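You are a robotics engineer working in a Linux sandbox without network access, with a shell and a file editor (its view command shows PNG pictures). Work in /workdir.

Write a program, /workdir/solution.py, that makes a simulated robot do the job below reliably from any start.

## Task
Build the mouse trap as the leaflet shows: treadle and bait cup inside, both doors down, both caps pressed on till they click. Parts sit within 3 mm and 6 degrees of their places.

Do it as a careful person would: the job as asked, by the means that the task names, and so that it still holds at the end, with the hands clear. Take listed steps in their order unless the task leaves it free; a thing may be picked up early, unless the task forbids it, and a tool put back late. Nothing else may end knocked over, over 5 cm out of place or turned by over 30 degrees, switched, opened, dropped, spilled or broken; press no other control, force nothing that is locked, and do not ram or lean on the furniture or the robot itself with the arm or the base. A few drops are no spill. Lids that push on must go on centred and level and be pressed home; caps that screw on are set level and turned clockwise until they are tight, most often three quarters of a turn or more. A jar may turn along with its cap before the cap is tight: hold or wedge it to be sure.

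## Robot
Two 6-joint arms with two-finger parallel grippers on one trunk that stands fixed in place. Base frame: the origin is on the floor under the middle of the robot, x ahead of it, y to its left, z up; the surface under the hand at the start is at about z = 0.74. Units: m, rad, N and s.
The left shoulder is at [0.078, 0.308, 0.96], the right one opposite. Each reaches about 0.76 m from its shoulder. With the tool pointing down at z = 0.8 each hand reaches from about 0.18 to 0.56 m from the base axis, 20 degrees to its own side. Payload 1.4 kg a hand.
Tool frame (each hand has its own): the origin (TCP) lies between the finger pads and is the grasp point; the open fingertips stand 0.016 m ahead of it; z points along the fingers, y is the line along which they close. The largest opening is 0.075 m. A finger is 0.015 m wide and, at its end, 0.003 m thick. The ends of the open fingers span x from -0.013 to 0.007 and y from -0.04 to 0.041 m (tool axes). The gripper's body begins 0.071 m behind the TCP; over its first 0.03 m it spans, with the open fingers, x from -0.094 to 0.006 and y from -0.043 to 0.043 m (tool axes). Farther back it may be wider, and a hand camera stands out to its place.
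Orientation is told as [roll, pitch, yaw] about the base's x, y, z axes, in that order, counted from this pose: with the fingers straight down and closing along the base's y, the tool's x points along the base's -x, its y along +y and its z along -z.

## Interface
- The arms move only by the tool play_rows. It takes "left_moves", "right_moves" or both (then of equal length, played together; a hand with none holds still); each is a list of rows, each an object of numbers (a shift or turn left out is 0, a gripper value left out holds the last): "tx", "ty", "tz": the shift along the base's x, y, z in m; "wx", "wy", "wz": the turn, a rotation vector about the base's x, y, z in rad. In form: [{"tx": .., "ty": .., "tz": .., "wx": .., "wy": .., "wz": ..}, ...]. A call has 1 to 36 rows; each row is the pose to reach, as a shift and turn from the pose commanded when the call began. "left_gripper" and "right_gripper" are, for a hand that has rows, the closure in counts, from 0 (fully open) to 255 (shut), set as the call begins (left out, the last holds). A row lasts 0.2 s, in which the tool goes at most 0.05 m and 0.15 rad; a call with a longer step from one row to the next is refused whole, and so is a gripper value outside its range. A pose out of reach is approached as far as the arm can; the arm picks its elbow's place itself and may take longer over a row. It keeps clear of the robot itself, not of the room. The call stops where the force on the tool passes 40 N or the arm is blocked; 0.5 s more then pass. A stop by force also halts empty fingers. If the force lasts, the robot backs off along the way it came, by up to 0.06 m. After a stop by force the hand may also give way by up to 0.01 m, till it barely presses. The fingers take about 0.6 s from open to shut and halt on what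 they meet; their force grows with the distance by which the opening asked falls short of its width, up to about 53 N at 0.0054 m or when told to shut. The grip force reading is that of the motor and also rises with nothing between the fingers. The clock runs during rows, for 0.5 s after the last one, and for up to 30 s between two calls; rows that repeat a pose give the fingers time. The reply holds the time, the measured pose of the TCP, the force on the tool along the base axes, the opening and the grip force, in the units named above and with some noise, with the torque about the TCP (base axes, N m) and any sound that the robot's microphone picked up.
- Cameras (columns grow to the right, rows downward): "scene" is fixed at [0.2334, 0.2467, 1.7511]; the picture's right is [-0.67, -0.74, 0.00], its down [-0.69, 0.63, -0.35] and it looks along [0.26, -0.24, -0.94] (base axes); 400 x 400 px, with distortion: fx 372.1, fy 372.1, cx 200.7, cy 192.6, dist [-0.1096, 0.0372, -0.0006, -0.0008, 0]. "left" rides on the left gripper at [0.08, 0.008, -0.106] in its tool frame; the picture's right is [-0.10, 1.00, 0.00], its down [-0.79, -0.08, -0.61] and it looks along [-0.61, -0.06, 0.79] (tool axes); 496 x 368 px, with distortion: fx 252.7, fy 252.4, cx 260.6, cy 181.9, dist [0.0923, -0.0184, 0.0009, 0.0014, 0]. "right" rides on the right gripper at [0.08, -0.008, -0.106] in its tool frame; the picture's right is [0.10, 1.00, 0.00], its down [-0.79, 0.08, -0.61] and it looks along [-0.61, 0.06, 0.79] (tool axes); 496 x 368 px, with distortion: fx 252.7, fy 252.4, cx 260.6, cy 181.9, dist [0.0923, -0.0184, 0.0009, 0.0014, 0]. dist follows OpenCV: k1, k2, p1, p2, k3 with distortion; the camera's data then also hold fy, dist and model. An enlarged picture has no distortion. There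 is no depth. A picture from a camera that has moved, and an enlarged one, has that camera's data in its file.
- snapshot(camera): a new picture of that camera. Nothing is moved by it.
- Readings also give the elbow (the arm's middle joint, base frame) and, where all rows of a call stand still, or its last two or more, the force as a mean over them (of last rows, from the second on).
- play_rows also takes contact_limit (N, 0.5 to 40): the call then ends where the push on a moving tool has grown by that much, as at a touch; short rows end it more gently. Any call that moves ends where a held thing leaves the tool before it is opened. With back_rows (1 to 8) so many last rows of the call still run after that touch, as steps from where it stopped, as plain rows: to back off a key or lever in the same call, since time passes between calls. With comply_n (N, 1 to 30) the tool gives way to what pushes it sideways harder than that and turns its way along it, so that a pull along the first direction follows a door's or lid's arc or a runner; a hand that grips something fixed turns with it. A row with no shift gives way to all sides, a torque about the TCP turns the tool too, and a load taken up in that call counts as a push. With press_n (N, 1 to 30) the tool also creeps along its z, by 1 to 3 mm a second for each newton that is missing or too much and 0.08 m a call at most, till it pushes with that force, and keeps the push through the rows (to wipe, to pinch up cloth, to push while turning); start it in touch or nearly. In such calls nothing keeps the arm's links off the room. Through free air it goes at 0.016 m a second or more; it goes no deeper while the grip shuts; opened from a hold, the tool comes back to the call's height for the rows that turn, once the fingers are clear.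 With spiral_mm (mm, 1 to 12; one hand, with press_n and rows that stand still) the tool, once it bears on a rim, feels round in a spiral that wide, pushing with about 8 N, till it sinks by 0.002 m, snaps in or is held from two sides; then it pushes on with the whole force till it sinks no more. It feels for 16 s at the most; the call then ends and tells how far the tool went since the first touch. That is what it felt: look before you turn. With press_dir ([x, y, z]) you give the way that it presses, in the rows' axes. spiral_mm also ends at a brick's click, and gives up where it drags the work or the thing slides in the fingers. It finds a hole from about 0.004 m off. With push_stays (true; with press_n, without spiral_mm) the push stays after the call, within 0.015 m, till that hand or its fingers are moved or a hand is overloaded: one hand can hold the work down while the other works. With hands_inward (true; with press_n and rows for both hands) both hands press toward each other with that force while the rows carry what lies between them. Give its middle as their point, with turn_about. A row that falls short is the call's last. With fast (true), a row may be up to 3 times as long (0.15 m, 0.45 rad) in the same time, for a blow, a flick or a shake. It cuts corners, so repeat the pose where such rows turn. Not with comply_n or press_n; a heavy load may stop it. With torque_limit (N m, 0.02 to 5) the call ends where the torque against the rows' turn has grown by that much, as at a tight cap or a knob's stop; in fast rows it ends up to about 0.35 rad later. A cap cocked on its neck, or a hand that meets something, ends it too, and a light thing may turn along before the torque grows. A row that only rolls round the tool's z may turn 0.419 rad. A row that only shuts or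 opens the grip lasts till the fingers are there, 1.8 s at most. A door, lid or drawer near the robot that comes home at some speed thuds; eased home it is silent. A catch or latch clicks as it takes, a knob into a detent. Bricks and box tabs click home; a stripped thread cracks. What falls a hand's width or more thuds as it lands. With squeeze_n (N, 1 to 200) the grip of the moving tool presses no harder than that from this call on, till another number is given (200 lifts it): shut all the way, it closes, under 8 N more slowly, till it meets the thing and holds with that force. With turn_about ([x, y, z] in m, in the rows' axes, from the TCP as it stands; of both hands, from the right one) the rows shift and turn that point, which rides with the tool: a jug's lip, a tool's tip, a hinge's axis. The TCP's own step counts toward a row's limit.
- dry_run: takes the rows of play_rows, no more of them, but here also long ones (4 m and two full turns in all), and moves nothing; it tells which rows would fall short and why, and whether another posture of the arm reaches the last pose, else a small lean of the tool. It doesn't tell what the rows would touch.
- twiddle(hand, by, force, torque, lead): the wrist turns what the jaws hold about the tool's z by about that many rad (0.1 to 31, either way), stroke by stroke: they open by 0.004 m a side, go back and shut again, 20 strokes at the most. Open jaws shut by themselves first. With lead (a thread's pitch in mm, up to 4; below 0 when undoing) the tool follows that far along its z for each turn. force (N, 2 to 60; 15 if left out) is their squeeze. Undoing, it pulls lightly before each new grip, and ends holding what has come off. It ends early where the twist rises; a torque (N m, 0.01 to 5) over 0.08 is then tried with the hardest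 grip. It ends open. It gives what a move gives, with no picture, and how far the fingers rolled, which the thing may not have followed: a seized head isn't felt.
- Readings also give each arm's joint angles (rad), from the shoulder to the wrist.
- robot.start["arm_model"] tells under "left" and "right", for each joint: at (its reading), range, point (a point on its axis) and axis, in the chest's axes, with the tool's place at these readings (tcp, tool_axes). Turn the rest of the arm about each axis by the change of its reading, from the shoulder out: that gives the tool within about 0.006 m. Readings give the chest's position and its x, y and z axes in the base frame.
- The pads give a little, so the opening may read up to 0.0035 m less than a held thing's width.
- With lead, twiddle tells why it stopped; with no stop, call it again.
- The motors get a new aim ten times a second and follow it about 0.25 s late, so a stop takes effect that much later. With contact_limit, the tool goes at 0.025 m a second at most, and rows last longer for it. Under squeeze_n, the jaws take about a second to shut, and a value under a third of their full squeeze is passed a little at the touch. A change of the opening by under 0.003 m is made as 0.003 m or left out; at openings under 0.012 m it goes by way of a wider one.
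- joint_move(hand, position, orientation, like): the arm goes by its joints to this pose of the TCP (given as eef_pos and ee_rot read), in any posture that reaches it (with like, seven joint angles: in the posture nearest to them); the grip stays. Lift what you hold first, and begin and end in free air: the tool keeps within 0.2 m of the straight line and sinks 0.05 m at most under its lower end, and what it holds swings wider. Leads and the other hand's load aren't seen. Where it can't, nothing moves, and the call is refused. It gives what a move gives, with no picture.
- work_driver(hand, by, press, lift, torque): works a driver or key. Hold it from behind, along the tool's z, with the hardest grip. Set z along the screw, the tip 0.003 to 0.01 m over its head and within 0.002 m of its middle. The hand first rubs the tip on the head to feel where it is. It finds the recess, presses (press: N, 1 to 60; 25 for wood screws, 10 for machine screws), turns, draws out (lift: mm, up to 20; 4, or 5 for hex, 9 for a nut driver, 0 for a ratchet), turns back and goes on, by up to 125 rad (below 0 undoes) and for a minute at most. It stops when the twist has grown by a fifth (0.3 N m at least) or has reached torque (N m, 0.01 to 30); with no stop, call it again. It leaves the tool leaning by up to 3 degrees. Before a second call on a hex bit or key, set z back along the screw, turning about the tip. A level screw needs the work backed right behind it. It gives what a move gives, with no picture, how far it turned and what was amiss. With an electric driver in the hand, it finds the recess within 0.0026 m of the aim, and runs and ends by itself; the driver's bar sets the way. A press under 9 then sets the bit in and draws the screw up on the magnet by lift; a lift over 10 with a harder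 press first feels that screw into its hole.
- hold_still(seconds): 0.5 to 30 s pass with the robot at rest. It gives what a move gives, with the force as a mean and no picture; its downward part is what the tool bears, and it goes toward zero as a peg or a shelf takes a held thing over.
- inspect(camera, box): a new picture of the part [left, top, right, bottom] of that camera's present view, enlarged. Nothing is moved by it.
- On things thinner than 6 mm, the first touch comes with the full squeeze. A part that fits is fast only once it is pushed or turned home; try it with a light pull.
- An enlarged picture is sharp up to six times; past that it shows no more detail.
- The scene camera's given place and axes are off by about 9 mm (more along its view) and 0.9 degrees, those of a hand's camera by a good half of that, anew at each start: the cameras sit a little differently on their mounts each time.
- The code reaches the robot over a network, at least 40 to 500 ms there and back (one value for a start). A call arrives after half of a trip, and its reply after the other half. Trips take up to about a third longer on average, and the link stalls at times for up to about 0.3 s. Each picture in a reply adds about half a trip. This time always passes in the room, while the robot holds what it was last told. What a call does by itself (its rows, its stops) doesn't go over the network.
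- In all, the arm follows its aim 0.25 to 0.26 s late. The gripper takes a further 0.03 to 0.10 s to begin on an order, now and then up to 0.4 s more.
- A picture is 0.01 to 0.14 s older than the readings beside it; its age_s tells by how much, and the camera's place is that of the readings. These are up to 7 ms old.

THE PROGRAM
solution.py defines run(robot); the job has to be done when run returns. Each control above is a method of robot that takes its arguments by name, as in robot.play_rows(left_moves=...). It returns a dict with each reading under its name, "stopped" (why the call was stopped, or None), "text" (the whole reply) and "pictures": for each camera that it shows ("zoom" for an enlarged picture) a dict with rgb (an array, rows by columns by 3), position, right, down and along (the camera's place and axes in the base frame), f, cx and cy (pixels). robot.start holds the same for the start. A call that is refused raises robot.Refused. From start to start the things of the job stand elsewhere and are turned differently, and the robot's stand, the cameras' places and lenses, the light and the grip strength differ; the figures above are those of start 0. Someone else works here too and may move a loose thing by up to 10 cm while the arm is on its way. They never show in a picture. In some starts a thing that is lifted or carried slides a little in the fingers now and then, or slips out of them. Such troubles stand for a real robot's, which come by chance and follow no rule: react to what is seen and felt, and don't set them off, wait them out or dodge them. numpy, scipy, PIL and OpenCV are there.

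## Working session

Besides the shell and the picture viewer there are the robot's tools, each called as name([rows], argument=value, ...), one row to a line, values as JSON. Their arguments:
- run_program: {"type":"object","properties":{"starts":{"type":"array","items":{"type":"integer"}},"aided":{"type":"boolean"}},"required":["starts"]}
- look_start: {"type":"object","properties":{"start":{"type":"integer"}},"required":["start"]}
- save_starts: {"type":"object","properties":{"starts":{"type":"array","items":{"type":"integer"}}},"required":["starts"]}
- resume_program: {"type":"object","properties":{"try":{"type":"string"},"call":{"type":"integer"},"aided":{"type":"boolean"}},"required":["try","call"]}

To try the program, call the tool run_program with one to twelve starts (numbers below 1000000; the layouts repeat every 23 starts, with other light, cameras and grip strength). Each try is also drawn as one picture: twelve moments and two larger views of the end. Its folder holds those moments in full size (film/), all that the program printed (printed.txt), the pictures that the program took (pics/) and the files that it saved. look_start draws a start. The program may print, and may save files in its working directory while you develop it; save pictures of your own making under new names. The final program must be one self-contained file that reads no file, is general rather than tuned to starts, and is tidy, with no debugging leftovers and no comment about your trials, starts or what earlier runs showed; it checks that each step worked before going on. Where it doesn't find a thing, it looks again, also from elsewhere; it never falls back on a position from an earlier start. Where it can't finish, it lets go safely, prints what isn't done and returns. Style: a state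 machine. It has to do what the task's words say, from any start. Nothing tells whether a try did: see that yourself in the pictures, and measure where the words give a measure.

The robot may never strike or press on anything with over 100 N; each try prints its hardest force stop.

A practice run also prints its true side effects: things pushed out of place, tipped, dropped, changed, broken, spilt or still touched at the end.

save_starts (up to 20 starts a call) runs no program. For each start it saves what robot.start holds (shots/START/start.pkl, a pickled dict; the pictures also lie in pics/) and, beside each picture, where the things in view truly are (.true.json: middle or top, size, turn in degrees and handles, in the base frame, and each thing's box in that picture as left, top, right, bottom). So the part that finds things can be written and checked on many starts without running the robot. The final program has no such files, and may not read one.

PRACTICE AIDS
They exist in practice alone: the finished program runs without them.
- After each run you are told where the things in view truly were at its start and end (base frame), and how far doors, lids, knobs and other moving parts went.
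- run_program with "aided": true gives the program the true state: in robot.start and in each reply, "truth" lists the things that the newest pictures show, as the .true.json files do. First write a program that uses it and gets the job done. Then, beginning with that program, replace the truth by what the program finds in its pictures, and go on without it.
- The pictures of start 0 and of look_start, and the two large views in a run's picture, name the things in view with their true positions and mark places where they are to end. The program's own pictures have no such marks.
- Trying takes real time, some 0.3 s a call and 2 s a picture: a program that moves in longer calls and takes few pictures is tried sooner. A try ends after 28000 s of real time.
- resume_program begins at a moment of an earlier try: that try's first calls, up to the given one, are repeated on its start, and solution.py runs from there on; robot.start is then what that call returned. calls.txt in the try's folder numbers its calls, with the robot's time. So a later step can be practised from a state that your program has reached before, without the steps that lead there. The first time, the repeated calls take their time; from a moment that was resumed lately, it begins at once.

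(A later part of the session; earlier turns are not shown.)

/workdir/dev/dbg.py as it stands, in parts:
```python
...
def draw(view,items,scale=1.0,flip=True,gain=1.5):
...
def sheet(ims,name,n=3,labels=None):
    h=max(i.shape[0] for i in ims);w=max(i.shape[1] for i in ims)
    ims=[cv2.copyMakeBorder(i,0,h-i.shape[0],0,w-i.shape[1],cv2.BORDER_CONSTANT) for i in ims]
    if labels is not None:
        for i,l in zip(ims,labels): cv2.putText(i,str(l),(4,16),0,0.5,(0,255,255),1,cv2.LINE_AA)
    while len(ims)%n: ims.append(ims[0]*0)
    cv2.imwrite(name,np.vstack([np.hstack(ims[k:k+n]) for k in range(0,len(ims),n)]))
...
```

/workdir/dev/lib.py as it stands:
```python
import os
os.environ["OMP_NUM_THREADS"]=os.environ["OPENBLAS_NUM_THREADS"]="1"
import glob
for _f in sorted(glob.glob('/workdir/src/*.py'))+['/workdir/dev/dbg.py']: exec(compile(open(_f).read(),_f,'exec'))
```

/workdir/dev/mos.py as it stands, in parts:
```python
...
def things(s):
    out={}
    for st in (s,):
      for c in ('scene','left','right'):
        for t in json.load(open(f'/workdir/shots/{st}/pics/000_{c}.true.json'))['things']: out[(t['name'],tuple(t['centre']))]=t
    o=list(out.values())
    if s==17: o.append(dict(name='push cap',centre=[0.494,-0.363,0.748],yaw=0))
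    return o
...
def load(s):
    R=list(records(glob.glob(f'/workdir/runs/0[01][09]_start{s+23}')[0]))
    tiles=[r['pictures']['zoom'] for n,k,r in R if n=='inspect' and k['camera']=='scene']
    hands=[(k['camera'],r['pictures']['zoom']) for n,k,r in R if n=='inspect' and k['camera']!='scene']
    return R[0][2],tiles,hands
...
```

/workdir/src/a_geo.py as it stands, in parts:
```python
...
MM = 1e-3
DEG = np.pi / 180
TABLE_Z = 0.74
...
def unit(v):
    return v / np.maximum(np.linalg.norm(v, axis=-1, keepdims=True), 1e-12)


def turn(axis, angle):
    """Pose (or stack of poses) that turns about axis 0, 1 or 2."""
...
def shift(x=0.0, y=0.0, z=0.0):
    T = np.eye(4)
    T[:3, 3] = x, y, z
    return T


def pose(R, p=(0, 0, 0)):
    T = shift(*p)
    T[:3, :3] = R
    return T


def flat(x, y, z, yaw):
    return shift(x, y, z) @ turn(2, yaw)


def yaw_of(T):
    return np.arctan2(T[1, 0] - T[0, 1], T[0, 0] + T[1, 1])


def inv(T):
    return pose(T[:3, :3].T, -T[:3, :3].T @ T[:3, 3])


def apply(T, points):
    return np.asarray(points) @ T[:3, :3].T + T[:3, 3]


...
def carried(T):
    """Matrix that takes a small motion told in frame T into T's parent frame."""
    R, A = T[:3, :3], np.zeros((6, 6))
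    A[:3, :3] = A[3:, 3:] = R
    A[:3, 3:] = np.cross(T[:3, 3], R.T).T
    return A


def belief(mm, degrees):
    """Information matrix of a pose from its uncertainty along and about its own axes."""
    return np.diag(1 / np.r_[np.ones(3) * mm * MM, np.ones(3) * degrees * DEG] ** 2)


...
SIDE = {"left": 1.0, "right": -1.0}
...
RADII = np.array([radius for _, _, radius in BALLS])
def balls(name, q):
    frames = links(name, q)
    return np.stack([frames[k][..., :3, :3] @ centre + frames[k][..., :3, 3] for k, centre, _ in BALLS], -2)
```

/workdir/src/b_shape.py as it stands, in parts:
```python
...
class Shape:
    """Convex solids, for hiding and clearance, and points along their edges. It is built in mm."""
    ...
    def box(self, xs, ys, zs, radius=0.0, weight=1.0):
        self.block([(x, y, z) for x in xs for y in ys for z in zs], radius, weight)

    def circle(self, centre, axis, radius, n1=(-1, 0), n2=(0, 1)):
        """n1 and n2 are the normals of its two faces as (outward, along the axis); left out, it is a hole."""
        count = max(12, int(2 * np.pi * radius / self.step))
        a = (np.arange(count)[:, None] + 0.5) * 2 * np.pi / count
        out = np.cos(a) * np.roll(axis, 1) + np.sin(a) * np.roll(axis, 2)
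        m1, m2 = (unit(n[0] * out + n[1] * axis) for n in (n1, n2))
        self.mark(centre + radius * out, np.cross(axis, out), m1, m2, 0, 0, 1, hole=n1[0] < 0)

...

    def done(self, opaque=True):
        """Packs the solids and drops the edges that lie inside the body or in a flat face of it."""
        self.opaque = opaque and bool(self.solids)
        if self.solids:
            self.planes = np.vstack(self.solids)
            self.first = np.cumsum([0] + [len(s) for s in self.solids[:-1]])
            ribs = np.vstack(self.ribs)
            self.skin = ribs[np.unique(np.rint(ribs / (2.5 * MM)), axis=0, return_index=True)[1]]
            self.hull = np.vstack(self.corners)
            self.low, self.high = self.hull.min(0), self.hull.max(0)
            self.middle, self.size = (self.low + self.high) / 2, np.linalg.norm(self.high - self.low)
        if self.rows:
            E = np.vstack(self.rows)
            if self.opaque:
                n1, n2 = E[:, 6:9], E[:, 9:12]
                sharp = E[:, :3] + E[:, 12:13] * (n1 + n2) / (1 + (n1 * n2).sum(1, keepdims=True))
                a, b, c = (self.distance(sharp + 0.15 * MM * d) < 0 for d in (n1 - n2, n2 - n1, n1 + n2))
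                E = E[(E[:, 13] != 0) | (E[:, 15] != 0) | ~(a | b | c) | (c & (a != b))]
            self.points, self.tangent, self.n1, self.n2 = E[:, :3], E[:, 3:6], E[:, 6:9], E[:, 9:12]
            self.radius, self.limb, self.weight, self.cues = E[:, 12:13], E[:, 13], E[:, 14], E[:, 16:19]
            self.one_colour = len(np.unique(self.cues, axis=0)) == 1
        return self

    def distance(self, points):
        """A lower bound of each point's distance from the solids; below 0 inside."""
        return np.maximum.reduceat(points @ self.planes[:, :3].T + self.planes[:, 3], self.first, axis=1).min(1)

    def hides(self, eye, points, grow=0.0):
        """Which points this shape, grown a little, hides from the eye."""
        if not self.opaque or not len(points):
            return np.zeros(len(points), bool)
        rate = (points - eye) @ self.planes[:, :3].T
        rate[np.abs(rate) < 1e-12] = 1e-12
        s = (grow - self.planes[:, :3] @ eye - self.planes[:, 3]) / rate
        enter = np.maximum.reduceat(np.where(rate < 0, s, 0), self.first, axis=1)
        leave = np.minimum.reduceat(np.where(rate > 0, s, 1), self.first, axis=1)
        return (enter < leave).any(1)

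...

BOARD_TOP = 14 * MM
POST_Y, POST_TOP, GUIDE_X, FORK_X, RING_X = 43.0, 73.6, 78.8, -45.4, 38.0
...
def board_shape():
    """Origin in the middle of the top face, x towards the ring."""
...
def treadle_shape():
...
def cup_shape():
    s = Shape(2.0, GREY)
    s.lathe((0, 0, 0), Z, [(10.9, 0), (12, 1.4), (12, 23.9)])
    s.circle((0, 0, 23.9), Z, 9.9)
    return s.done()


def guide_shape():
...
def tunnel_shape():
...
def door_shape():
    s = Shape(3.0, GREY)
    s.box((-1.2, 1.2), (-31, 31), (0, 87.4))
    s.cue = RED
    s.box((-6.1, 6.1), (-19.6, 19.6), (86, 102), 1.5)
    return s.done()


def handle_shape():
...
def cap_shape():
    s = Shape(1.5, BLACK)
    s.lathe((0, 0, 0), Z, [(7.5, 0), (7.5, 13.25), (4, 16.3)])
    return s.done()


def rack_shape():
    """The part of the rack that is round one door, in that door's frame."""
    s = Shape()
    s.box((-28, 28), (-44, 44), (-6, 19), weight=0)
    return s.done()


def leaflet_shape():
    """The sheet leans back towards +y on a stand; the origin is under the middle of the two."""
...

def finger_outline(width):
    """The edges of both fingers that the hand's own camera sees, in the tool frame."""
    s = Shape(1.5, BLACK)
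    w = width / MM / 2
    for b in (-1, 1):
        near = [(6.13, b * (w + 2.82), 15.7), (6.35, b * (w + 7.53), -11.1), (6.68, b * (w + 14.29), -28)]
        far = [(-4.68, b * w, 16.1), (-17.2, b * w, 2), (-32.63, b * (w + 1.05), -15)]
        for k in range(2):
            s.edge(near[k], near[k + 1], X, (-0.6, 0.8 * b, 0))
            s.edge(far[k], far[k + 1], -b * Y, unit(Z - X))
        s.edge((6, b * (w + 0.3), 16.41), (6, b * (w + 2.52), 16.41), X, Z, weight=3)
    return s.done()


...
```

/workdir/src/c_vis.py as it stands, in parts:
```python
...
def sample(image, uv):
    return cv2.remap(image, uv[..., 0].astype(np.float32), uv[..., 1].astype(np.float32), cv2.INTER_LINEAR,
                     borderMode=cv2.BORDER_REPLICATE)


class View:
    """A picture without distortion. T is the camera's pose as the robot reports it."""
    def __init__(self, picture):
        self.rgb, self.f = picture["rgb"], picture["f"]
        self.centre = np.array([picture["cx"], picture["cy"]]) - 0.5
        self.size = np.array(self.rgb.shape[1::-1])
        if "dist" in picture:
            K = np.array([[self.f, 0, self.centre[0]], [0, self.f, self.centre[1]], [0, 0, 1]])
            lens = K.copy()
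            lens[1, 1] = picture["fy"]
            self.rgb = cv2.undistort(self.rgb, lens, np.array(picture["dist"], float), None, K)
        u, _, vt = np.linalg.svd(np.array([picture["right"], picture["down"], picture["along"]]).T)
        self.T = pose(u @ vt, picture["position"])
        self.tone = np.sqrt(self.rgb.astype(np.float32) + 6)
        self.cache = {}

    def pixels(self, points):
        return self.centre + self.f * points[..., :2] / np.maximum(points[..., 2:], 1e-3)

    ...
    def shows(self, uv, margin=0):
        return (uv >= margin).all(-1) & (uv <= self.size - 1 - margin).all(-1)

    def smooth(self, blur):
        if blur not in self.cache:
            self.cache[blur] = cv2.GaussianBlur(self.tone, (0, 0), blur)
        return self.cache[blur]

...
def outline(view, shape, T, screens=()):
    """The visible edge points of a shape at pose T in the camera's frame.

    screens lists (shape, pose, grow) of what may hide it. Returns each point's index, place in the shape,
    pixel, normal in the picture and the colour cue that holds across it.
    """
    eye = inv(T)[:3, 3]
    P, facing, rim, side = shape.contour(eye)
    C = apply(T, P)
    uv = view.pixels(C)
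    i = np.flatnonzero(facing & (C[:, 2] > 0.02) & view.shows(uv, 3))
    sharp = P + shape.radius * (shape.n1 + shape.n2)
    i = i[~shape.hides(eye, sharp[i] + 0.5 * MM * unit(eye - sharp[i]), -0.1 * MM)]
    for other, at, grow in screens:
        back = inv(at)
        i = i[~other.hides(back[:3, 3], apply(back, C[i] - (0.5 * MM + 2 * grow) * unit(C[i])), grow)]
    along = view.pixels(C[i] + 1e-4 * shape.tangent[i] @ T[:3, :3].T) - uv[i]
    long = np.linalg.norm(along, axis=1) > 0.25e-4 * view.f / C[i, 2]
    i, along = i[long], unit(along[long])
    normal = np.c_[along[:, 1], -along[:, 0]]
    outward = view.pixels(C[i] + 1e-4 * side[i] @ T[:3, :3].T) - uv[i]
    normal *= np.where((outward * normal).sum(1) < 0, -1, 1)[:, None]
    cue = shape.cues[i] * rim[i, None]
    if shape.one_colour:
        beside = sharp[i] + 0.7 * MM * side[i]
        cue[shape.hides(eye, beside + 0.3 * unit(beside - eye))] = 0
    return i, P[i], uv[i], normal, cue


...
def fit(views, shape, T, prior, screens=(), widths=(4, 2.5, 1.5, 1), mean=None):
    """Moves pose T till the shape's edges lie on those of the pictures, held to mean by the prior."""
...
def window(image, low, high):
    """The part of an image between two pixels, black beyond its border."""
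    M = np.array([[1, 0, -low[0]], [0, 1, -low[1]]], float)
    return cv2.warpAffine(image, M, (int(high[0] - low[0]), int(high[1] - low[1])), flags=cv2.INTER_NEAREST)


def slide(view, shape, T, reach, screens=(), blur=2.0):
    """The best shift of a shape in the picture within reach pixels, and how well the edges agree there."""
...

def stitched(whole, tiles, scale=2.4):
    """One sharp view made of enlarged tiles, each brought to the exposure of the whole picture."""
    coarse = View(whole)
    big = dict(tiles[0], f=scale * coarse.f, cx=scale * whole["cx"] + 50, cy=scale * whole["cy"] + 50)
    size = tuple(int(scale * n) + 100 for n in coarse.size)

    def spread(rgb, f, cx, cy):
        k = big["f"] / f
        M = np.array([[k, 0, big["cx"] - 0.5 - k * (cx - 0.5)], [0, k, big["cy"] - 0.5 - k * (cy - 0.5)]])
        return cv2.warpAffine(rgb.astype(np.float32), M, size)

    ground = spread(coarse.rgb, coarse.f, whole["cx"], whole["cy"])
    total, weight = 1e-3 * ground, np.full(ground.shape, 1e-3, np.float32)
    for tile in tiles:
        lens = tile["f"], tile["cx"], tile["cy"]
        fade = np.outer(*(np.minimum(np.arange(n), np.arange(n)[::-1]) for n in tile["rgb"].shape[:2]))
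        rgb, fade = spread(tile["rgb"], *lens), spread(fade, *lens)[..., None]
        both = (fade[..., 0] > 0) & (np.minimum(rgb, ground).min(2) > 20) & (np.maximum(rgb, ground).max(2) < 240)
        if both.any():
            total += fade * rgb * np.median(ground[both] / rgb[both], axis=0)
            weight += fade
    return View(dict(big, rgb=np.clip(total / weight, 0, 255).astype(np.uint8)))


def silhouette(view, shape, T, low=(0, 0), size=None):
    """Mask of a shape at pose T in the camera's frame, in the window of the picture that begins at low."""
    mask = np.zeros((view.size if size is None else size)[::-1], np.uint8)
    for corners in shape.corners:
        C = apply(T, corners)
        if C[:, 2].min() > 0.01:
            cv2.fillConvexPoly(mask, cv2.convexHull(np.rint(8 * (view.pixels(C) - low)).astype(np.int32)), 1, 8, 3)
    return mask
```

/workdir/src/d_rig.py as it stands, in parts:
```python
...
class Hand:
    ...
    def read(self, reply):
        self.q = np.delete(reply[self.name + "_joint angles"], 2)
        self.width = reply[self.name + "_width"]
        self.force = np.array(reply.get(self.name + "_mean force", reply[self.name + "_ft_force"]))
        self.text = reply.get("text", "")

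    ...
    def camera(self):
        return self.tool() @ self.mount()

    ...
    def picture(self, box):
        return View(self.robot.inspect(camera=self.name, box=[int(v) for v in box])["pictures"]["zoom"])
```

View /workdir/dev/o.png

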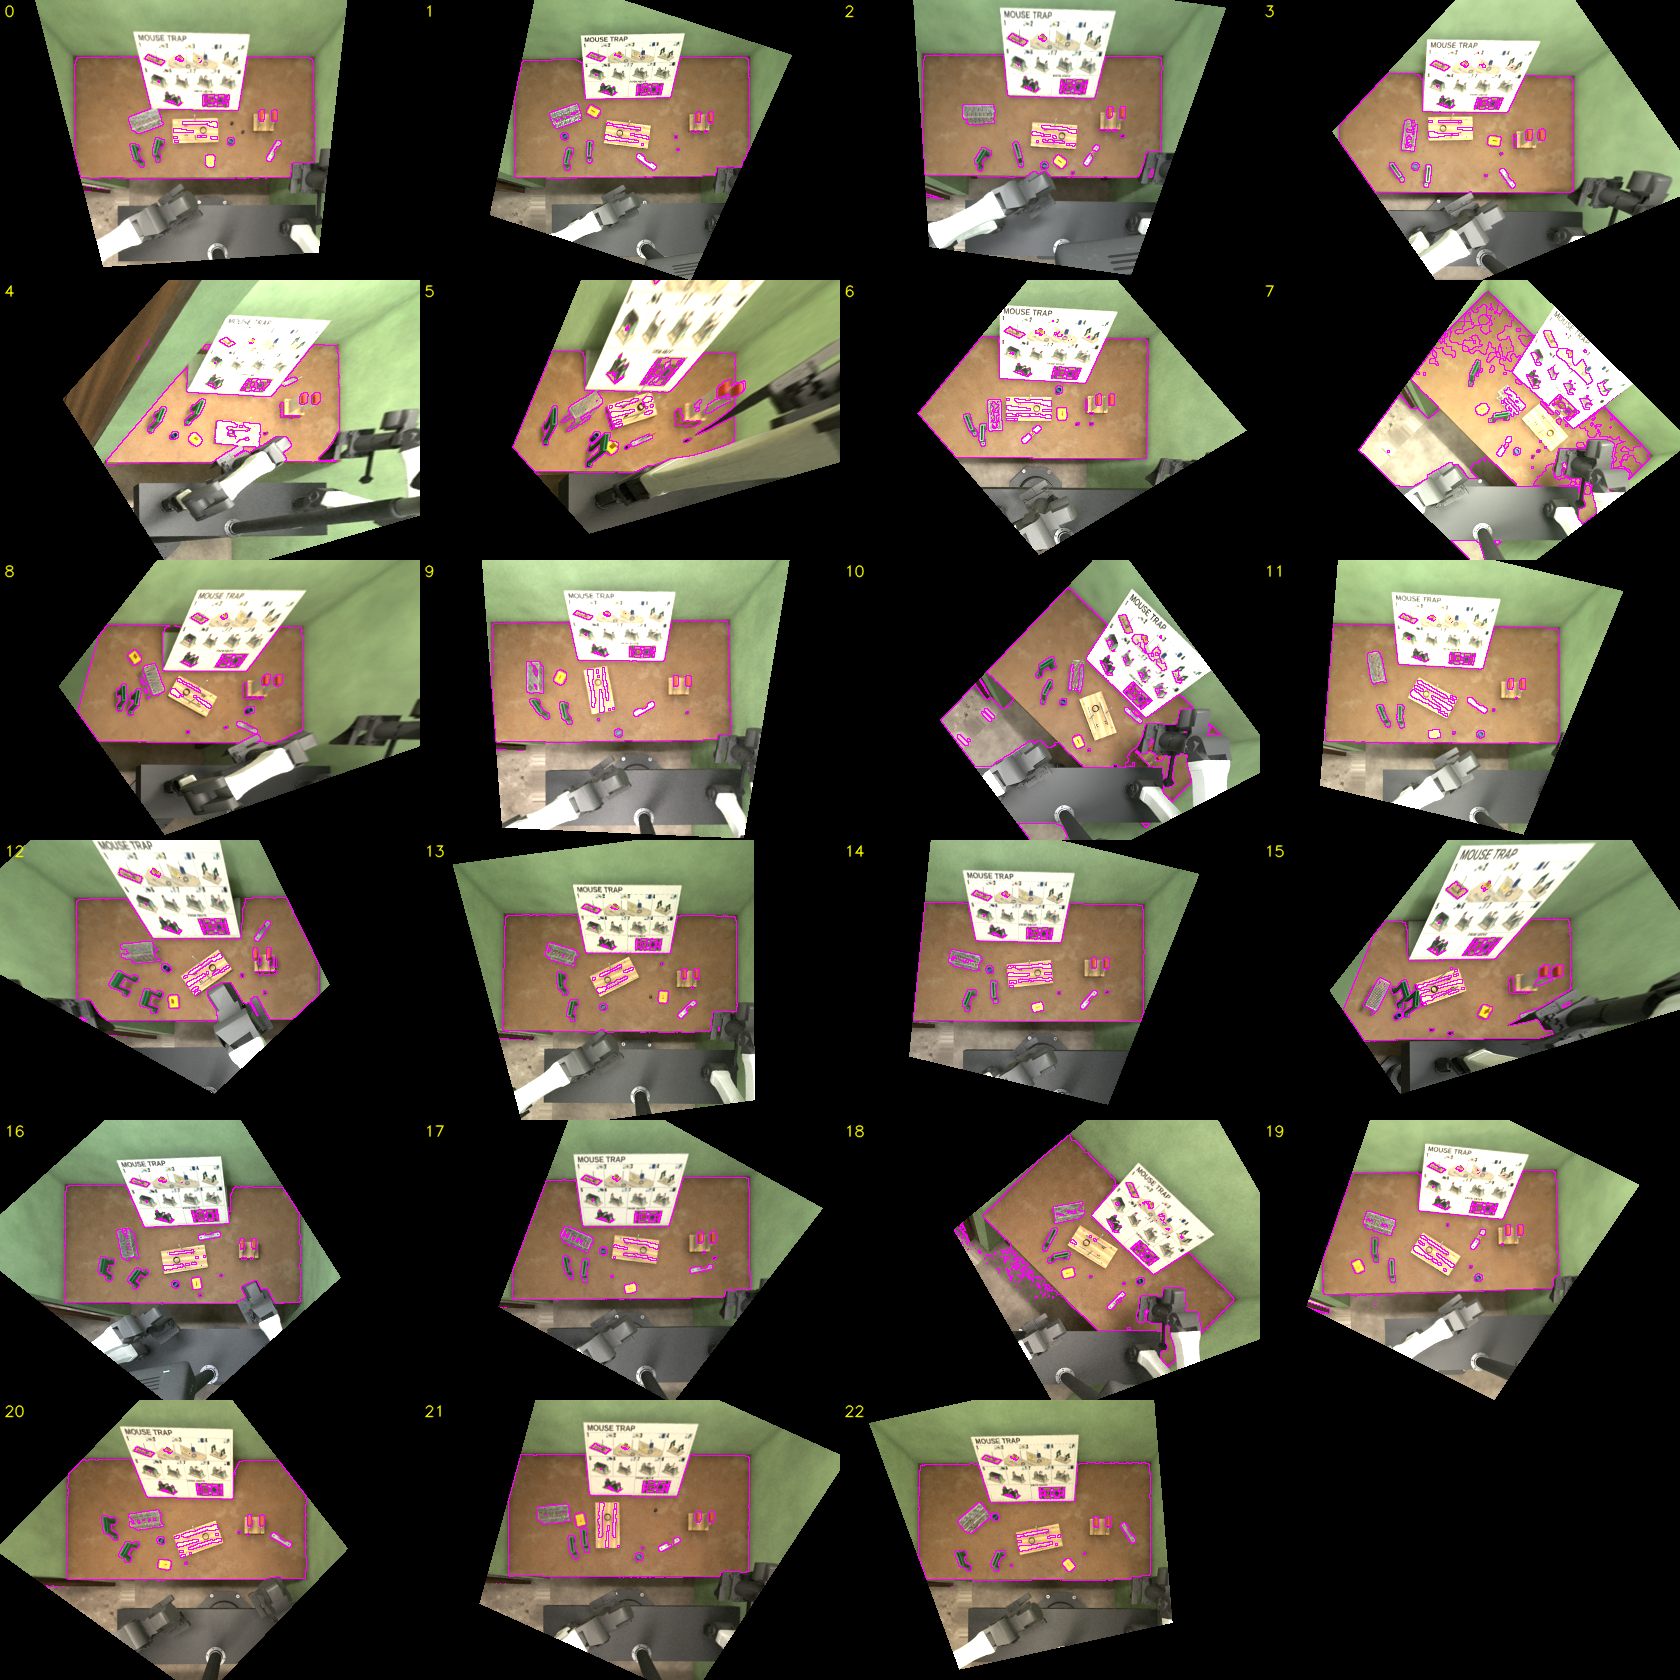

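```bash
cd /workdir; python - <<'E'
s=open('src/c_vis.py').read()
s=s.replace("""        self.tone = np.sqrt(self.rgb.astype(np.float32) + 6)
""","""        self.tone = np.sqrt(self.rgb.astype(np.float32) + 6)
        self.blind = np.zeros(self.rgb.shape[:2], np.uint8)
""")
s=s.replace("""    sharp = P + shape.radius * (shape.n1 + shape.n2)
    i = i[~shape""","""    i = i[view.blind[uv[i, 1].astype(int), uv[i, 0].astype(int)] == 0]
    sharp = P + shape.radius * (shape.n1 + shape.n2)
    i = i[~shape""")
s=s.replace("""        back = inv(at)
        i = i[~other.hides(back[:3, 3], apply(back, C[i] - (0.5 * MM + 2 * grow) * unit(C[i])), grow)]
""","""        back, rays = inv(at), unit(C[i])
        near = np.linalg.norm(np.cross(rays, apply(at, other.middle)), axis=1) < other.size / 2 + grow
        near[near] = other.hides(back[:3, 3], apply(back, C[i[near]] - (0.5 * MM + 2 * grow) * rays[near]), grow)
        i = i[~near]
""")
s=s.replace("""    def smooth(self, blur):""","""    def tints(self, blur):
        \"\"\"Redness, blueness and lightness of each pixel.\"\"\"
        if ("tints", blur) not in self.cache:
            light = np.log(cv2.GaussianBlur(self.rgb.astype(np.float32), (0, 0), blur) + 8)
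            self.cache["tints", blur] = cv2.transform(light, np.array([[3, -3, 0], [0, -3, 3], [1, 1, 1]]) / 3)
        return self.cache["tints", blur]

    def smooth(self, blur):""")
old=s[s.index('def stitched'):]
new='''def stitched(whole, tiles, scale=2.4):
    """One sharp view made of enlarged tiles, each brought to the exposure of the whole picture."""
    coarse = View(whole)
    big = dict(tiles[0], f=scale * coarse.f, cx=scale * whole["cx"] + 50, cy=scale * whole["cy"] + 50)
    size = tuple(int(scale * n) + 100 for n in coarse.size)

    def spread(rgb, f, cx, cy):
        k = big["f"] / f
        M = np.array([[k, 0, big["cx"] - 0.5 - k * (cx - 0.5)], [0, k, big["cy"] - 0.5 - k * (cy - 0.5)]])
        return cv2.warpAffine(rgb.astype(np.float32), M, size)

    ground = spread(coarse.rgb, coarse.f, whole["cx"], whole["cy"])
    total, weight = 1e-3 * ground, np.full(ground.shape[:2], 1e-3, np.float32)
    for tile in tiles:
        lens = tile["f"], tile["cx"], tile["cy"]
        fade = np.outer(*(np.minimum(np.arange(n), np.arange(n)[::-1]) for n in tile["rgb"].shape[:2]))
        rgb, fade = spread(tile["rgb"], *lens), spread(fade, *lens)
        a, b = (image[::4, ::4][fade[::4, ::4] > 0] for image in (ground, rgb))
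        both = (np.minimum(a, b).min(1) > 20) & (np.maximum(a, b).max(1) < 240)
        if both.any():
            total += fade[..., None] * cv2.transform(rgb, np.diag(np.median(a[both] / b[both], axis=0)))
            weight += fade
    view = View(dict(big, rgb=np.clip(total / weight[..., None], 0, 255).astype(np.uint8)))
    view.blind[weight < 1] = 1
    return view


def silhouette(view, solids, T, low=(0, 0), size=None):
    """Mask of solids, given by their corners, at pose T in the camera's frame, in a window that begins at low."""
    mask = np.zeros((view.size if size is None else size)[::-1], np.uint8)
    for corners in solids:
        C = apply(T, corners)
        if C[:, 2].max() > 0.01:
            uv = np.clip(view.pixels(C) - low, -2e4, 2e4)
            cv2.fillConvexPoly(mask, cv2.convexHull(np.rint(8 * uv).astype(np.int32)), 1, 8, 3)
    return mask
'''
s=s.replace(old,new)
open('src/c_vis.py','w').write(s)
s=open('src/b_shape.py').read()
s=s.replace("""    def done(self, opaque=True):
        \"\"\"Packs the solids and drops the edges that lie inside the body or in a flat face of it.\"\"\"
        self.opaque = opaque and bool(self.solids)""","""    def done(self, opaque=True):
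        \"\"\"Packs the solids and drops the edges that lie inside the body or in a flat face of it.\"\"\"
        self.opaque = opaque and bool(self.solids)""")
s=s.replace("""        if not self.opaque or not len(points):
            return np.zeros(len(points), bool)
""","""        if not len(points):
            return np.zeros(0, bool)
""")
s=s.replace("""def finger_outline""","""def finger_outline""")
s=s.replace("""BOARD_TOP = 14 * MM""","""def apart(a, A, b, B, margin):
    \"\"\"Whether shape a at pose A keeps that far from shape b at pose B.\"\"\"
    T = inv(B) @ A
    if np.linalg.norm(apply(T, a.middle) - b.middle) > (a.size + b.size) / 2 + margin:
        return True
    for one, other, at in ((a, b, T), (b, a, inv(T))):
        P = apply(at, one.skin)
        P = P[((P > other.low - margin) & (P < other.high + margin)).all(1)]
        if len(P) and other.distance(P).min() < margin:
            return False
    return True


BOARD_TOP = 14 * MM""")
open('src/b_shape.py','w').write(s)
s=open('src/c_vis.py').read()
s=s.replace("""    i = i[~shape.hides(eye, sharp[i] + 0.5 * MM * unit(eye - sharp[i]), -0.1 * MM)]
""","""    if shape.opaque:
        i = i[~shape.hides(eye, sharp[i] + 0.5 * MM * unit(eye - sharp[i]), -0.1 * MM)]
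""").replace("    if shape.one_colour:\n","    if shape.one_colour and shape.opaque:\n")
open('src/c_vis.py','w').write(s)
E
cat > src/e_kinds.py <<'E'


# ---------------------------------------------------------------- the things of the job

class Kind:
    """A sort of thing.

    colour and spread are its redness, blueness and lightness against the table's, on the solids that patch picks.
    It looks the same folds times in a turn, and its origin rests that many mm above the table.
    """

    def __init__(self, name, shape, count, folds, colour, spread, patch=slice(None), rest=0.0):
        self.name, self.shape, self.count, self.folds = name, shape, count, folds
        self.colour, self.spread, self.patch = np.float32(colour), np.float32(spread), shape.corners[patch]
        self.rest = TABLE_Z + rest * MM
        self.round = folds > 2


LEAFLET = Kind("leaflet", leaflet_shape(), 1, 1, (-0.2, 0.22, 0.6), (0.06, 0.1, 0.25), slice(1))
BOARD = Kind("board", board_shape(), 1, 1, (-0.08, -0.03, 0.44), (0.06, 0.09, 0.15), slice(1), BOARD_TOP)
DOOR = Kind("door", door_shape(), 2, 2, (0.72, 0.1, -0.15), (0.22, 0.2, 0.35), slice(1, 2), 6)
GUIDE = Kind("guide", guide_shape(), 2, 2, (-0.8, -0.13, -0.5), (0.2, 0.2, 0.35))
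TREADLE = Kind("treadle", treadle_shape(), 1, 1, (-0.09, -0.7, 0.3), (0.1, 0.24, 0.3), slice(2))
CUP = Kind("cup", cup_shape(), 1, 24, (-0.5, 0.7, -0.4), (0.18, 0.2, 0.35))
TUNNEL = Kind("tunnel", tunnel_shape(), 1, 2, (-0.19, 0.19, 0.04), (0.07, 0.08, 0.2))
HANDLE = Kind("handle", handle_shape(), 1, 2, (-0.25, 0.26, 0.3), (0.07, 0.09, 0.25), slice(1))
CAP = Kind("cap", cap_shape(), 2, 24, (-0.17, 0.19, -0.75), (0.08, 0.1, 0.3))
KINDS = LEAFLET, BOARD, DOOR, GUIDE, TREADLE, CUP, TUNNEL, HANDLE, CAP


class Thing:
    def __init__(self, kind, T):
        self.kind, self.shape, self.T = kind, kind.shape, T
E
sed -i 's/^BOARD_TOP = 14 \* MM/BOARD_TOP = 14.0/' src/b_shape.py
cat > src/f_find.py <<'E'


# ---------------------------------------------------------------- finding things

WOOD_SPREAD = np.float32([0.06, 0.065, 0.28])


def commonest_brown(colours):
    colours = colours[::len(colours) // 4000 + 1]
    trials = colours[::len(colours) // 80 + 1]
    alike = np.linalg.norm((trials[:, None] - colours) / WOOD_SPREAD, axis=2) < 1.2
    best = np.argmax(alike.sum(1) * np.clip(trials[:, 0] / 0.15, 0.05, 1))
    return np.median(colours[np.linalg.norm((colours - trials[best]) / WOOD_SPREAD, axis=1) < 2], axis=0)


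class Table:
    """The rectangle of the table as a scene picture shows it. Its own x points away from the robot."""

    def __init__(self, view):
        x, y = np.mgrid[0:1.2:0.005, -1:1:0.005]
        uv = view.pixels(apply(inv(view.T), np.dstack([x, y, np.full(x.shape, TABLE_Z)])))
        colours, seen = sample(view.tints(1.0), uv), view.shows(uv)
        wood = commonest_brown(colours[seen & (x > 0.25) & (np.hypot(x, y) < 0.8)])
        top = (seen & (np.linalg.norm((colours - wood) / WOOD_SPREAD, axis=2) < 2.8)).astype(np.uint8)
        top = cv2.morphologyEx(top, cv2.MORPH_OPEN, np.ones((7, 7)))
        _, labels, stats, _ = cv2.connectedComponentsWithStats(cv2.dilate(top, np.ones((9, 9))))
        cells = np.dstack([x, y])[(labels == 1 + np.argmax(stats[1:, 4])) & (top > 0)]
        yaws = np.arange(-90, 90) * DEG
        spans = np.ptp(cv2.convexHull(np.float32(cells))[:, 0] @ [np.cos(yaws), np.sin(yaws)], axis=0)
        self.T = turn(2, yaws[np.argmin(spans * np.roll(spans, 90) + 0.01 * spans)])
        cells = cells @ self.T[:2, :2]
        self.low, self.high = cells.min(0), cells.max(0)

    def inside(self, points):
        """How far points lie within the front edge, and within the other three, where walls stand."""
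        u, v = np.moveaxis(points[..., :2] @ self.T[:2, :2], -1, 0)
        return u - self.low[0], np.minimum(self.high[0] - u, np.minimum(v - self.low[1], self.high[1] - v))

    def include(self, point, margin):
        p = point[:2] @ self.T[:2, :2]
        self.low, self.high = np.minimum(self.low, p - [0, margin]), np.maximum(self.high, p + margin)


def on_table(back, T, mm, degrees, slack=1.5):
    """Prior for a thing at world pose T that may be elsewhere on the table, but hardly above it or tilted."""
    return carried(pose(T[:3, :3])).T @ belief((mm, mm, slack), (0.4 * slack, 0.4 * slack, degrees)) @ carried(pose(T[:3, :3]))


class Sight:
    """A view of the table from a camera whose pose is known, to be searched for things."""

    def __init__(self, view, camera, table, known):
        self.view, self.camera, self.back, self.table = view, camera, inv(camera), table
        self.covered, self.screens, self.maps = view.blind.copy(), [], {}
        for thing in known:
            self.cover(thing)
        uv = np.dstack(np.meshgrid(*(np.arange(0, n, 4) for n in view.size)))
        ground = self.ground(uv, TABLE_Z)
        top = (np.minimum(*table.inside(ground)) > 0) & (self.covered[::4, ::4] == 0)
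        self.wood = commonest_brown(view.tints(1.0)[::4, ::4][top]) if top.sum() > 50 else None
        self.scale = view.f / np.median(apply(self.back, ground[top])[:, 2]) if top.any() else view.f

    def ground(self, uv, z):
        """Where the rays of these pixels come down to height z."""
        rays = self.view.rays(uv) @ self.camera[:3, :3].T
        return self.camera[:3, 3] + rays * (z - self.camera[2, 3]) / np.minimum(rays[..., 2:], -1e-3)

    def cover(self, thing):
        T = self.back @ thing.T
        self.covered |= cv2.dilate(silhouette(self.view, thing.shape.corners, T), np.ones((3, 3)))
        self.screens.append((thing.shape, T, 0.5 * MM))

    def evidence(self, kind):
        """For each pixel: near 1 for the kind's colour, near -1 for the table's, 0 where something covers it."""
        if kind not in self.maps:
            colours = self.view.tints(round(2.5 * MM * self.scale) + 1 if kind is TUNNEL else 1.0) - self.wood
            own, wood = (np.exp(-0.5 * cv2.transform(d * d, np.ones((1, 3))))
                         for d in ((colours - kind.colour) / kind.spread, colours / WOOD_SPREAD))
            self.maps[kind] = (own - wood - 0.004) / (own + wood + 0.012)
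        return self.maps[kind] * (1 - self.covered)

    def shade(self, kind, T, evidence, reach):
        """Slides the kind's coloured patch over the evidence; returns its best score and the pose there."""
        C = apply(self.back @ T, np.vstack(kind.patch))
        uv = self.view.pixels(C)
        if C[:, 2].min() < 0.03 or np.ptp(uv, axis=0).max() > 2 * self.view.size[0]:
            return -1.0, T
        step = int(np.ptp(uv, axis=0).max() / 60) + 1
        low, size = uv.min(0).astype(int) - 3 * step, (np.ptp(uv, axis=0).astype(int) // step + 7) * step
        reach = (int(reach) // step + 1) * step
        mask, around = (cv2.resize(np.float32(image), None, fx=1 / step, fy=1 / step, interpolation=cv2.INTER_AREA)
                        for image in (silhouette(self.view, kind.patch, self.back @ T, low, size),
                                      window(evidence, low - reach, low + size + reach)))
        rim = cv2.dilate(mask, np.ones((7, 7))) - cv2.dilate(mask, np.ones((3, 3)))
        score = (cv2.matchTemplate(around, mask / (mask.sum() + 1), cv2.TM_CCORR)
                 - cv2.matchTemplate(np.maximum(around, 0), 0.7 * rim / rim.sum(), cv2.TM_CCORR))
        _, best, _, at = cv2.minMaxLoc(score)
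        return best, self.moved(T, apply(self.camera, C.mean(0)), step * np.array(at) - reach)

    def moved(self, T, point, offset):
        """Pose T slid over the table so that a point of it moves by offset in the picture."""
        return shift(*(self.ground(self.view.pixels(apply(self.back, point)) + offset, point[2]) - point)) @ T

    def spots(self, kind, evidence):
        """Patches of the kind's colour over the table, likeliest first: where they lie and their size in pixels."""
        middle, found = np.vstack(kind.patch).mean(0), []
        _, _, stats, centres = cv2.connectedComponentsWithStats(cv2.dilate(np.uint8(evidence > 0.4), np.ones((3, 3))))
        for k in 1 + np.argsort(-stats[1:, 4])[:30]:
            place = self.ground(centres[k], kind.rest + middle[2])
            full = (np.sort(np.ptp(np.vstack(kind.patch), axis=0))[1:].prod()
                    * (self.view.f / apply(self.back, place)[2]) ** 2)
            if min(self.table.inside(place)) > -0.05 and stats[k, 4] > 0.08 * full:
                found.append((abs(np.log(stats[k, 4] / full)), place, stats[k, 2:4].max()))
        return [spot[1:] for spot in sorted(found, key=lambda spot: spot[0])[:5]]

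    def judge(self, kind, T, evidence):
        """Lays the kind's edges on the picture near pose T; returns how well edges and colour agree, and the pose."""
        view, shape = self.view, kind.shape
        reach = (3 * MM + 0.04 * shape.size) * self.scale + 2
        offset, _ = slide(view, shape, self.back @ T, reach, self.screens, 1.5)
        T = self.moved(T, apply(T, shape.points.mean(0)), offset)
        match = fit([view], shape, self.back @ T, on_table(None, T, 5, 1 if kind.round else 6), self.screens, (4, 2.5, 1.5))
        T = self.camera @ match.T
        return match.quality * min(1, match.count / 12), self.shade(kind, T, evidence, 0)[0], T

    def search(self, kind):
        """The pose of the likeliest thing of this kind that is not yet covered, or None."""
        if self.wood is None:
            return None
        evidence, middle, guesses = self.evidence(kind), np.vstack(kind.patch).mean(0), []
        yaws = [0] if kind.round else np.arange(0, 360 / kind.folds, 10) * DEG
        for place, extent in self.spots(kind, evidence):
            reach = max(extent / 2, 0.3 * kind.shape.size * self.scale)
            poses = [flat(*place[:2], kind.rest, yaw) @ shift(*-middle[:2]) for yaw in yaws]
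            tried = [self.shade(kind, T, evidence, reach) for T in poses]
            peaks = [one for k, one in enumerate(tried) if one[0] >= max(tried[k - 1][0], tried[(k + 1) % len(tried)][0])]
            guesses += [self.shade(kind, T, evidence, reach / 3) for score, T in peaks if score > 0.05]
        guesses.sort(key=lambda guess: -guess[0])
        judged = [self.judge(kind, T, evidence) for score, T in guesses[:5] if score > 0.5 * guesses[0][0]]
        self.judged = judged = sorted(judged, key=lambda one: -one[0] - 0.5 * one[1])
        if judged and judged[0][0] > 0.3 and judged[0][1] > 0.15:
            return judged[0][2]
        return None


def blind_arm(view, camera, name, q):
    """Marks where an arm stands in another camera's view."""
    for centre, radius in zip(apply(inv(camera), balls(name, q)), RADII):
        if centre[2] > radius:
            size = radius * view.f * np.linalg.norm(centre) / centre[2] ** 2
            cv2.circle(view.blind, np.rint(view.pixels(centre)).astype(int).tolist(), int(size), 1, -1)


def frame_shape():
    """The robot's cross bar and mast."""
    s = Shape()
    s.box((-70, 160), (-420, 420), (810, 900), weight=0)
    s.box((-50, 10), (-30, 30), (900, 1500), weight=0)
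    return s.done()


FRAME, RACK = frame_shape(), rack_shape()
E
cat > dev/t6.py <<'E'
exec(open('/workdir/dev/lib.py').read())
ims=[];S=[int(a) for a in sys.argv[1:]] or range(23)
def err(k,T,things):
    c=[(np.hypot(*(T[:2,3]-t['centre'][:2])),t) for t in things if t['name'].split()[-1]==k.name]
    if not c: return 0,0
    d,t=min(c,key=lambda x:x[0]);p=360/k.folds
    return d*1e3,0 if k.round else (yaw_of(T)/DEG-t['yaw']+p/2)%p-p/2
for s in S:
    d=pickle.load(open(f'/workdir/dev/sv/{s}.pkl','rb'));t0=time.time()
    tb=Table(View(d['start']['pictures']['scene']));tb2=Table(View(d['whole']))
    v=stitched(d['whole'],d['tiles']);cam=v.T;t1=time.time()
    for n in SIDE: blind_arm(v,cam,n,d['q'][n])
    v.blind|=silhouette(v,FRAME.corners[:1],inv(cam))
    si=Sight(v,cam,tb2,[]);items=[];out=''
    for k in KINDS:
        for j in range(k.count):
            T=si.search(k);J=si.judged
            if T is None: out+=' %s MISS%s'%(k.name,[np.round(x[:2],2).tolist() for x in J[:1]]);continue
            e=err(k,T,d['things']);bad=e[0]>35 or abs(e[1])>6
            out+=' %s %.2f/%.2f'%(k.name[:3],*J[0][:2])+(' BAD(%.0f,%.0f)'%e if bad else '')
            th=Thing(k,T);si.cover(th);items.append((k.shape,inv(cam)@T))
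            if k is DOOR: th=Thing(k,T);th.shape=RACK;si.cover(th)
    print(s,'%.0f'%(yaw_of(tb.T)/DEG),np.round(np.r_[tb.low,tb.high],2),'%.0f'%(yaw_of(tb2.T)/DEG),np.round(np.r_[tb2.low,tb2.high],2),'%.1f %.1fs'%(t1-t0,time.time()-t1),'\n   ',out,flush=True)
    im=draw(v,items,flip=False,gain=1.2);im[v.blind>0]//=2;ims.append(im if len(S)<3 else cv2.resize(im,None,fx=0.5,fy=0.5,interpolation=cv2.INTER_AREA))
sheet(ims,'/workdir/dev/o.png',min(len(S),3),S)
E
python dev/t6.py
```

```text
0 0 [ 0.3  -0.47  0.92  0.73] 0 [ 0.3  -0.48  0.92  0.73] 0.6 2.7s 
     lea 0.99/0.66 boa 0.71/0.63 doo 0.56/0.82 doo 0.56/0.57 gui 0.65/0.75 gui 0.64/0.73 tre 0.62/0.79 BAD(22,179) cup 0.76/0.79 tun 0.66/0.90 han 0.54/0.69 BAD(447,-61) cap 0.89/0.36 cap 0.90/0.33
1 1 [ 0.31 -0.57  0.91  0.62] 0 [ 0.3  -0.55  0.91  0.62] 0.5 3.7s 
     lea 0.96/0.70 boa 0.83/0.60 doo 0.57/0.76 doo 0.53/0.83 gui 0.84/0.71 gui 0.77/0.54 tre 0.74/0.87 cup 0.79/0.82 tun 0.71/0.94 han 0.90/0.44 cap 0.94/0.55 cap 0.91/0.40
2 0 [ 0.31 -0.52  0.92  0.68] 0 [ 0.31 -0.51  0.92  0.68] 0.5 3.0s 
     lea 0.81/0.74 boa 0.74/0.61 doo 0.58/0.78 doo 0.55/0.83 gui 0.86/0.75 gui 0.77/0.73 tre 0.67/0.86 cup 0.79/0.74 tun 0.69/0.96 han 0.90/0.48 cap 0.92/0.56 cap 0.83/0.58
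3 0 [ 0.24 -0.47  0.83  0.7 ] 0 [ 0.24 -0.47  0.83  0.7 ] 0.5 2.6s 
     lea 0.98/0.72 boa 0.76/0.54 doo 0.51/0.82 door MISS[] guide MISS[[0.18, 0.36]] guide MISS[[0.18, 0.36]] tre 0.70/0.89 BAD(20,179) cup 0.72/0.90 tun 0.83/0.94 han 0.73/0.69 cap 0.90/0.43 cap 0.86/0.31
4 -89 [0.05 0.28 0.61 0.87] 1 [ 0.28 -0.61  0.87  0.56] 0.5 1.7s 
     lea 0.96/0.71 boa 0.65/0.31 doo 0.49/0.80 door MISS[[0.26, -0.6]] gui 0.68/0.61 gui 0.64/0.65 tre 0.70/0.77 cup 0.77/0.57 tun 0.44/0.38 BAD(523,-33) han 0.52/0.19 BAD(382,36) cap 0.35/0.36 BAD(206,0) cap 0.31/0.15 BAD(238,0)
5 0 [ 0.22 -0.48  0.84  0.62] 0 [ 0.24 -0.48  0.84  0.62] 0.6 2.5s 
     lea 0.79/0.70 boa 0.75/0.35 doo 0.63/0.79 doo 0.61/0.68 gui 0.80/0.66 gui 0.79/0.57 tre 0.69/0.45 cup 0.81/0.54 tun 0.78/0.85 han 0.78/0.72 cap 0.75/0.19 cap MISS[[0.24, 0.32]]
6 0 [ 0.3  -0.44  0.91  0.7 ] -1 [ 0.3  -0.43  0.91  0.7 ] 0.5 3.1s 
     lea 0.84/0.71 boa 0.81/0.62 doo 0.56/0.86 door MISS[] gui 0.71/0.73 gui 0.84/0.48 tre 0.64/0.87 cup 0.83/0.75 tun 0.82/0.94 han 0.95/0.51 cap 0.94/0.57 cap 0.92/0.51
7 -45 [ 0.25 -0.36  0.84  0.78] -45 [ 0.25 -0.39  0.84  0.78] 0.5 3.3s 
     lea 0.63/0.69 boa 0.68/0.49 door MISS[] door MISS[] gui 0.64/0.70 gui 0.65/0.67 tre 0.60/0.75 cup 0.71/0.73 tun 0.64/0.92 han 0.81/0.47 cap 0.90/0.41 cap 0.90/0.27
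8 0 [0.28 0.05 0.88 0.7 ] 0 [ 0.28 -0.42  0.88  0.7 ] 0.5 2.8s 
     lea 0.89/0.72 boa 0.70/0.46 doo 0.57/0.74 doo 0.53/0.81 gui 0.69/0.63 gui 0.67/0.60 tre 0.72/0.68 cup 0.74/0.58 tun 0.64/0.79 han 0.71/0.72 cap 0.83/0.26 cap 0.80/0.16
9 1 [ 0.29 -0.46  0.9   0.73] 1 [ 0.29 -0.46  0.9   0.73] 0.4 2.8s 
     lea 0.99/0.61 boa 0.78/0.66 doo 0.57/0.79 doo 0.55/0.83 gui 0.70/0.73 gui 0.64/0.75 tre 0.70/0.82 cup 0.74/0.89 tun 0.70/0.96 han 0.88/0.54 cap 0.93/0.62 cap 0.91/0.52
10 -45 [ 0.19 -0.4   0.78  0.72] -44 [ 0.2  -0.41  0.79  0.71] 0.5 1.9s 
     lea 0.96/0.70 boa 0.82/0.57 door MISS[] door MISS[] gui 0.79/0.74 gui 0.76/0.75 tre 0.72/0.89 cup 0.74/0.71 tun 0.59/0.93 han 0.77/0.76 cap 0.94/0.54 cap 0.94/0.46
11 0 [ 0.28 -0.4   0.88  0.76] -1 [ 0.27 -0.39  0.87  0.78] 0.5 3.7s 
     lea 0.91/0.60 boa 0.74/0.60 doo 0.52/0.77 door MISS[[0.54, 0.12]] gui 0.69/0.75 gui 0.68/0.66 tre 0.70/0.81 cup 0.74/0.82 tun 0.58/0.94 han 0.81/0.68 cap 0.92/0.56 cap 0.88/0.34 BAD(36,0)
12 0 [0.29 0.03 0.9  0.72] 0 [ 0.29 -0.5   0.91  0.72] 0.5 3.4s 
     lea 0.74/0.73 boa 0.66/0.57 doo 0.70/0.91 doo 0.61/0.89 gui 0.81/0.74 gui 0.77/0.79 tre 0.62/0.65 cup 0.83/0.59 tun 0.64/0.95 han 0.73/0.75 cap 0.93/0.54 cap 0.91/0.50
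13 0 [ 0.24 -0.48  0.82  0.68] 0 [ 0.24 -0.48  0.82  0.68] 0.5 3.6s 
     lea 0.96/0.60 boa 0.76/0.57 doo 0.56/0.79 doo 0.55/0.53 gui 0.65/0.68 gui 0.59/0.70 tre 0.77/0.95 cup 0.75/0.83 tun 0.67/0.94 han 0.49/0.70 BAD(410,-46) cap 0.94/0.38 cap 0.87/0.52
14 0 [ 0.29 -0.42  0.88  0.71] 0 [ 0.29 -0.42  0.88  0.73] 0.5 3.0s 
     lea 0.98/0.73 boa 0.82/0.63 doo 0.49/0.82 door MISS[[0.54, 0.12]] gui 0.82/0.59 gui 0.66/0.74 tre 0.74/0.90 BAD(17,180) cup 0.78/0.81 tun 0.64/0.95 han 0.85/0.56 cap 0.93/0.57 cap 0.88/0.54
15 0 [ 0.19 -0.46  0.79  0.68] 1 [ 0.2  -0.47  0.8   0.67] 0.5 3.3s 
     lea 0.78/0.72 boa 0.76/0.50 doo 0.58/0.85 doo 0.57/0.86 gui 0.83/0.67 gui 0.81/0.54 tre 0.62/0.65 cup 0.91/0.53 tun 0.59/0.93 han 0.54/0.45 cap 0.88/0.32 cap 0.85/0.37
16 0 [ 0.28 -0.4   0.87  0.78] 0 [ 0.28 -0.4   0.87  0.78] 0.6 3.2s 
     lea 0.86/0.72 boa 0.77/0.55 BAD(37,-0) doo 0.61/0.88 doo 0.63/0.81 BAD(39,1) gui 0.80/0.72 BAD(35,-0) gui 0.78/0.76 BAD(36,-1) tre 0.74/0.94 BAD(36,-1) cup 0.74/0.64 BAD(35,0) tun 0.64/0.91 BAD(37,0) han 0.76/0.73 BAD(38,-1) cap 0.95/0.47 BAD(37,0) cap 0.92/0.51 BAD(36,0)
17 1 [ 0.3  -0.57  0.91  0.56] 1 [ 0.3  -0.56  0.91  0.63] 0.5 3.2s 
     lea 1.00/0.62 boa 0.79/0.60 doo 0.46/0.84 door MISS[[0.48, 0.1]] gui 0.71/0.77 gui 0.70/0.71 tre 0.70/0.88 BAD(9,-179) cup 0.71/0.85 tun 0.65/0.96 han 0.50/0.59 BAD(414,-11) cap 0.92/0.49 cap 0.82/0.50
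18 -45 [ 0.23 -0.39  0.83  0.78] -45 [ 0.23 -0.41  0.84  0.78] 0.6 3.2s 
     lea 0.95/0.60 BAD(110,-179) boa 0.80/0.59 door MISS[] door MISS[] gui 0.85/0.81 gui 0.75/0.69 tre 0.72/0.91 cup 0.78/0.67 tun 0.73/0.95 han 0.86/0.61 cap 0.92/0.36 cap 0.90/0.37
19 1 [ 0.33 -0.4   0.94  0.78] 1 [ 0.33 -0.4   0.94  0.78] 0.5 3.1s 
     lea 0.86/0.72 boa 0.83/0.61 BAD(58,2) doo 0.55/0.85 BAD(51,1) door MISS[[0.54, 0.12]] gui 0.80/0.70 BAD(54,2) gui 0.65/0.77 BAD(57,4) tre 0.66/0.88 BAD(52,2) cup 0.75/0.79 BAD(60,0) tun 0.72/0.96 BAD(59,1) han 0.39/0.63 BAD(409,32) cap 0.92/0.46 BAD(61,0) cap 0.89/0.45 BAD(63,0)
20 0 [ 0.3  -0.43  0.9   0.76] 0 [ 0.3  -0.43  0.9   0.76] 0.5 2.8s 
     lea 0.96/0.61 boa 0.80/0.66 doo 0.63/0.90 doo 0.65/0.86 gui 0.80/0.75 gui 0.77/0.75 tre 0.73/0.90 cup 0.77/0.69 tun 0.71/0.95 han 0.81/0.68 cap 0.93/0.64 cap 0.94/0.43
21 0 [ 0.31 -0.55  0.92  0.66] 0 [ 0.31 -0.55  0.92  0.66] 0.5 3.7s 
     lea 0.99/0.61 boa 0.71/0.66 doo 0.51/0.87 door MISS[[0.48, 0.08]] gui 0.65/0.74 gui 0.70/0.69 tre 0.65/0.83 cup 0.74/0.86 tun 0.68/0.96 han 0.86/0.43 cap 0.93/0.37 cap 0.89/0.40
22 0 [ 0.3  -0.45  0.88  0.7 ] 0 [ 0.3  -0.45  0.88  0.7 ] 0.6 3.6s 
     lea 0.96/0.60 boa 0.74/0.59 doo 0.53/0.80 doo 0.47/0.79 gui 0.66/0.71 gui 0.65/0.69 tre 0.76/0.93 cup 0.76/0.76 tun 0.62/0.90 han 0.77/0.74 cap 0.92/0.48 cap 0.92/0.38
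```

```bash
cd /workdir; python dev/t6.py 0 3 4 5 13 19 >/dev/null
```

```text
(no output)
```

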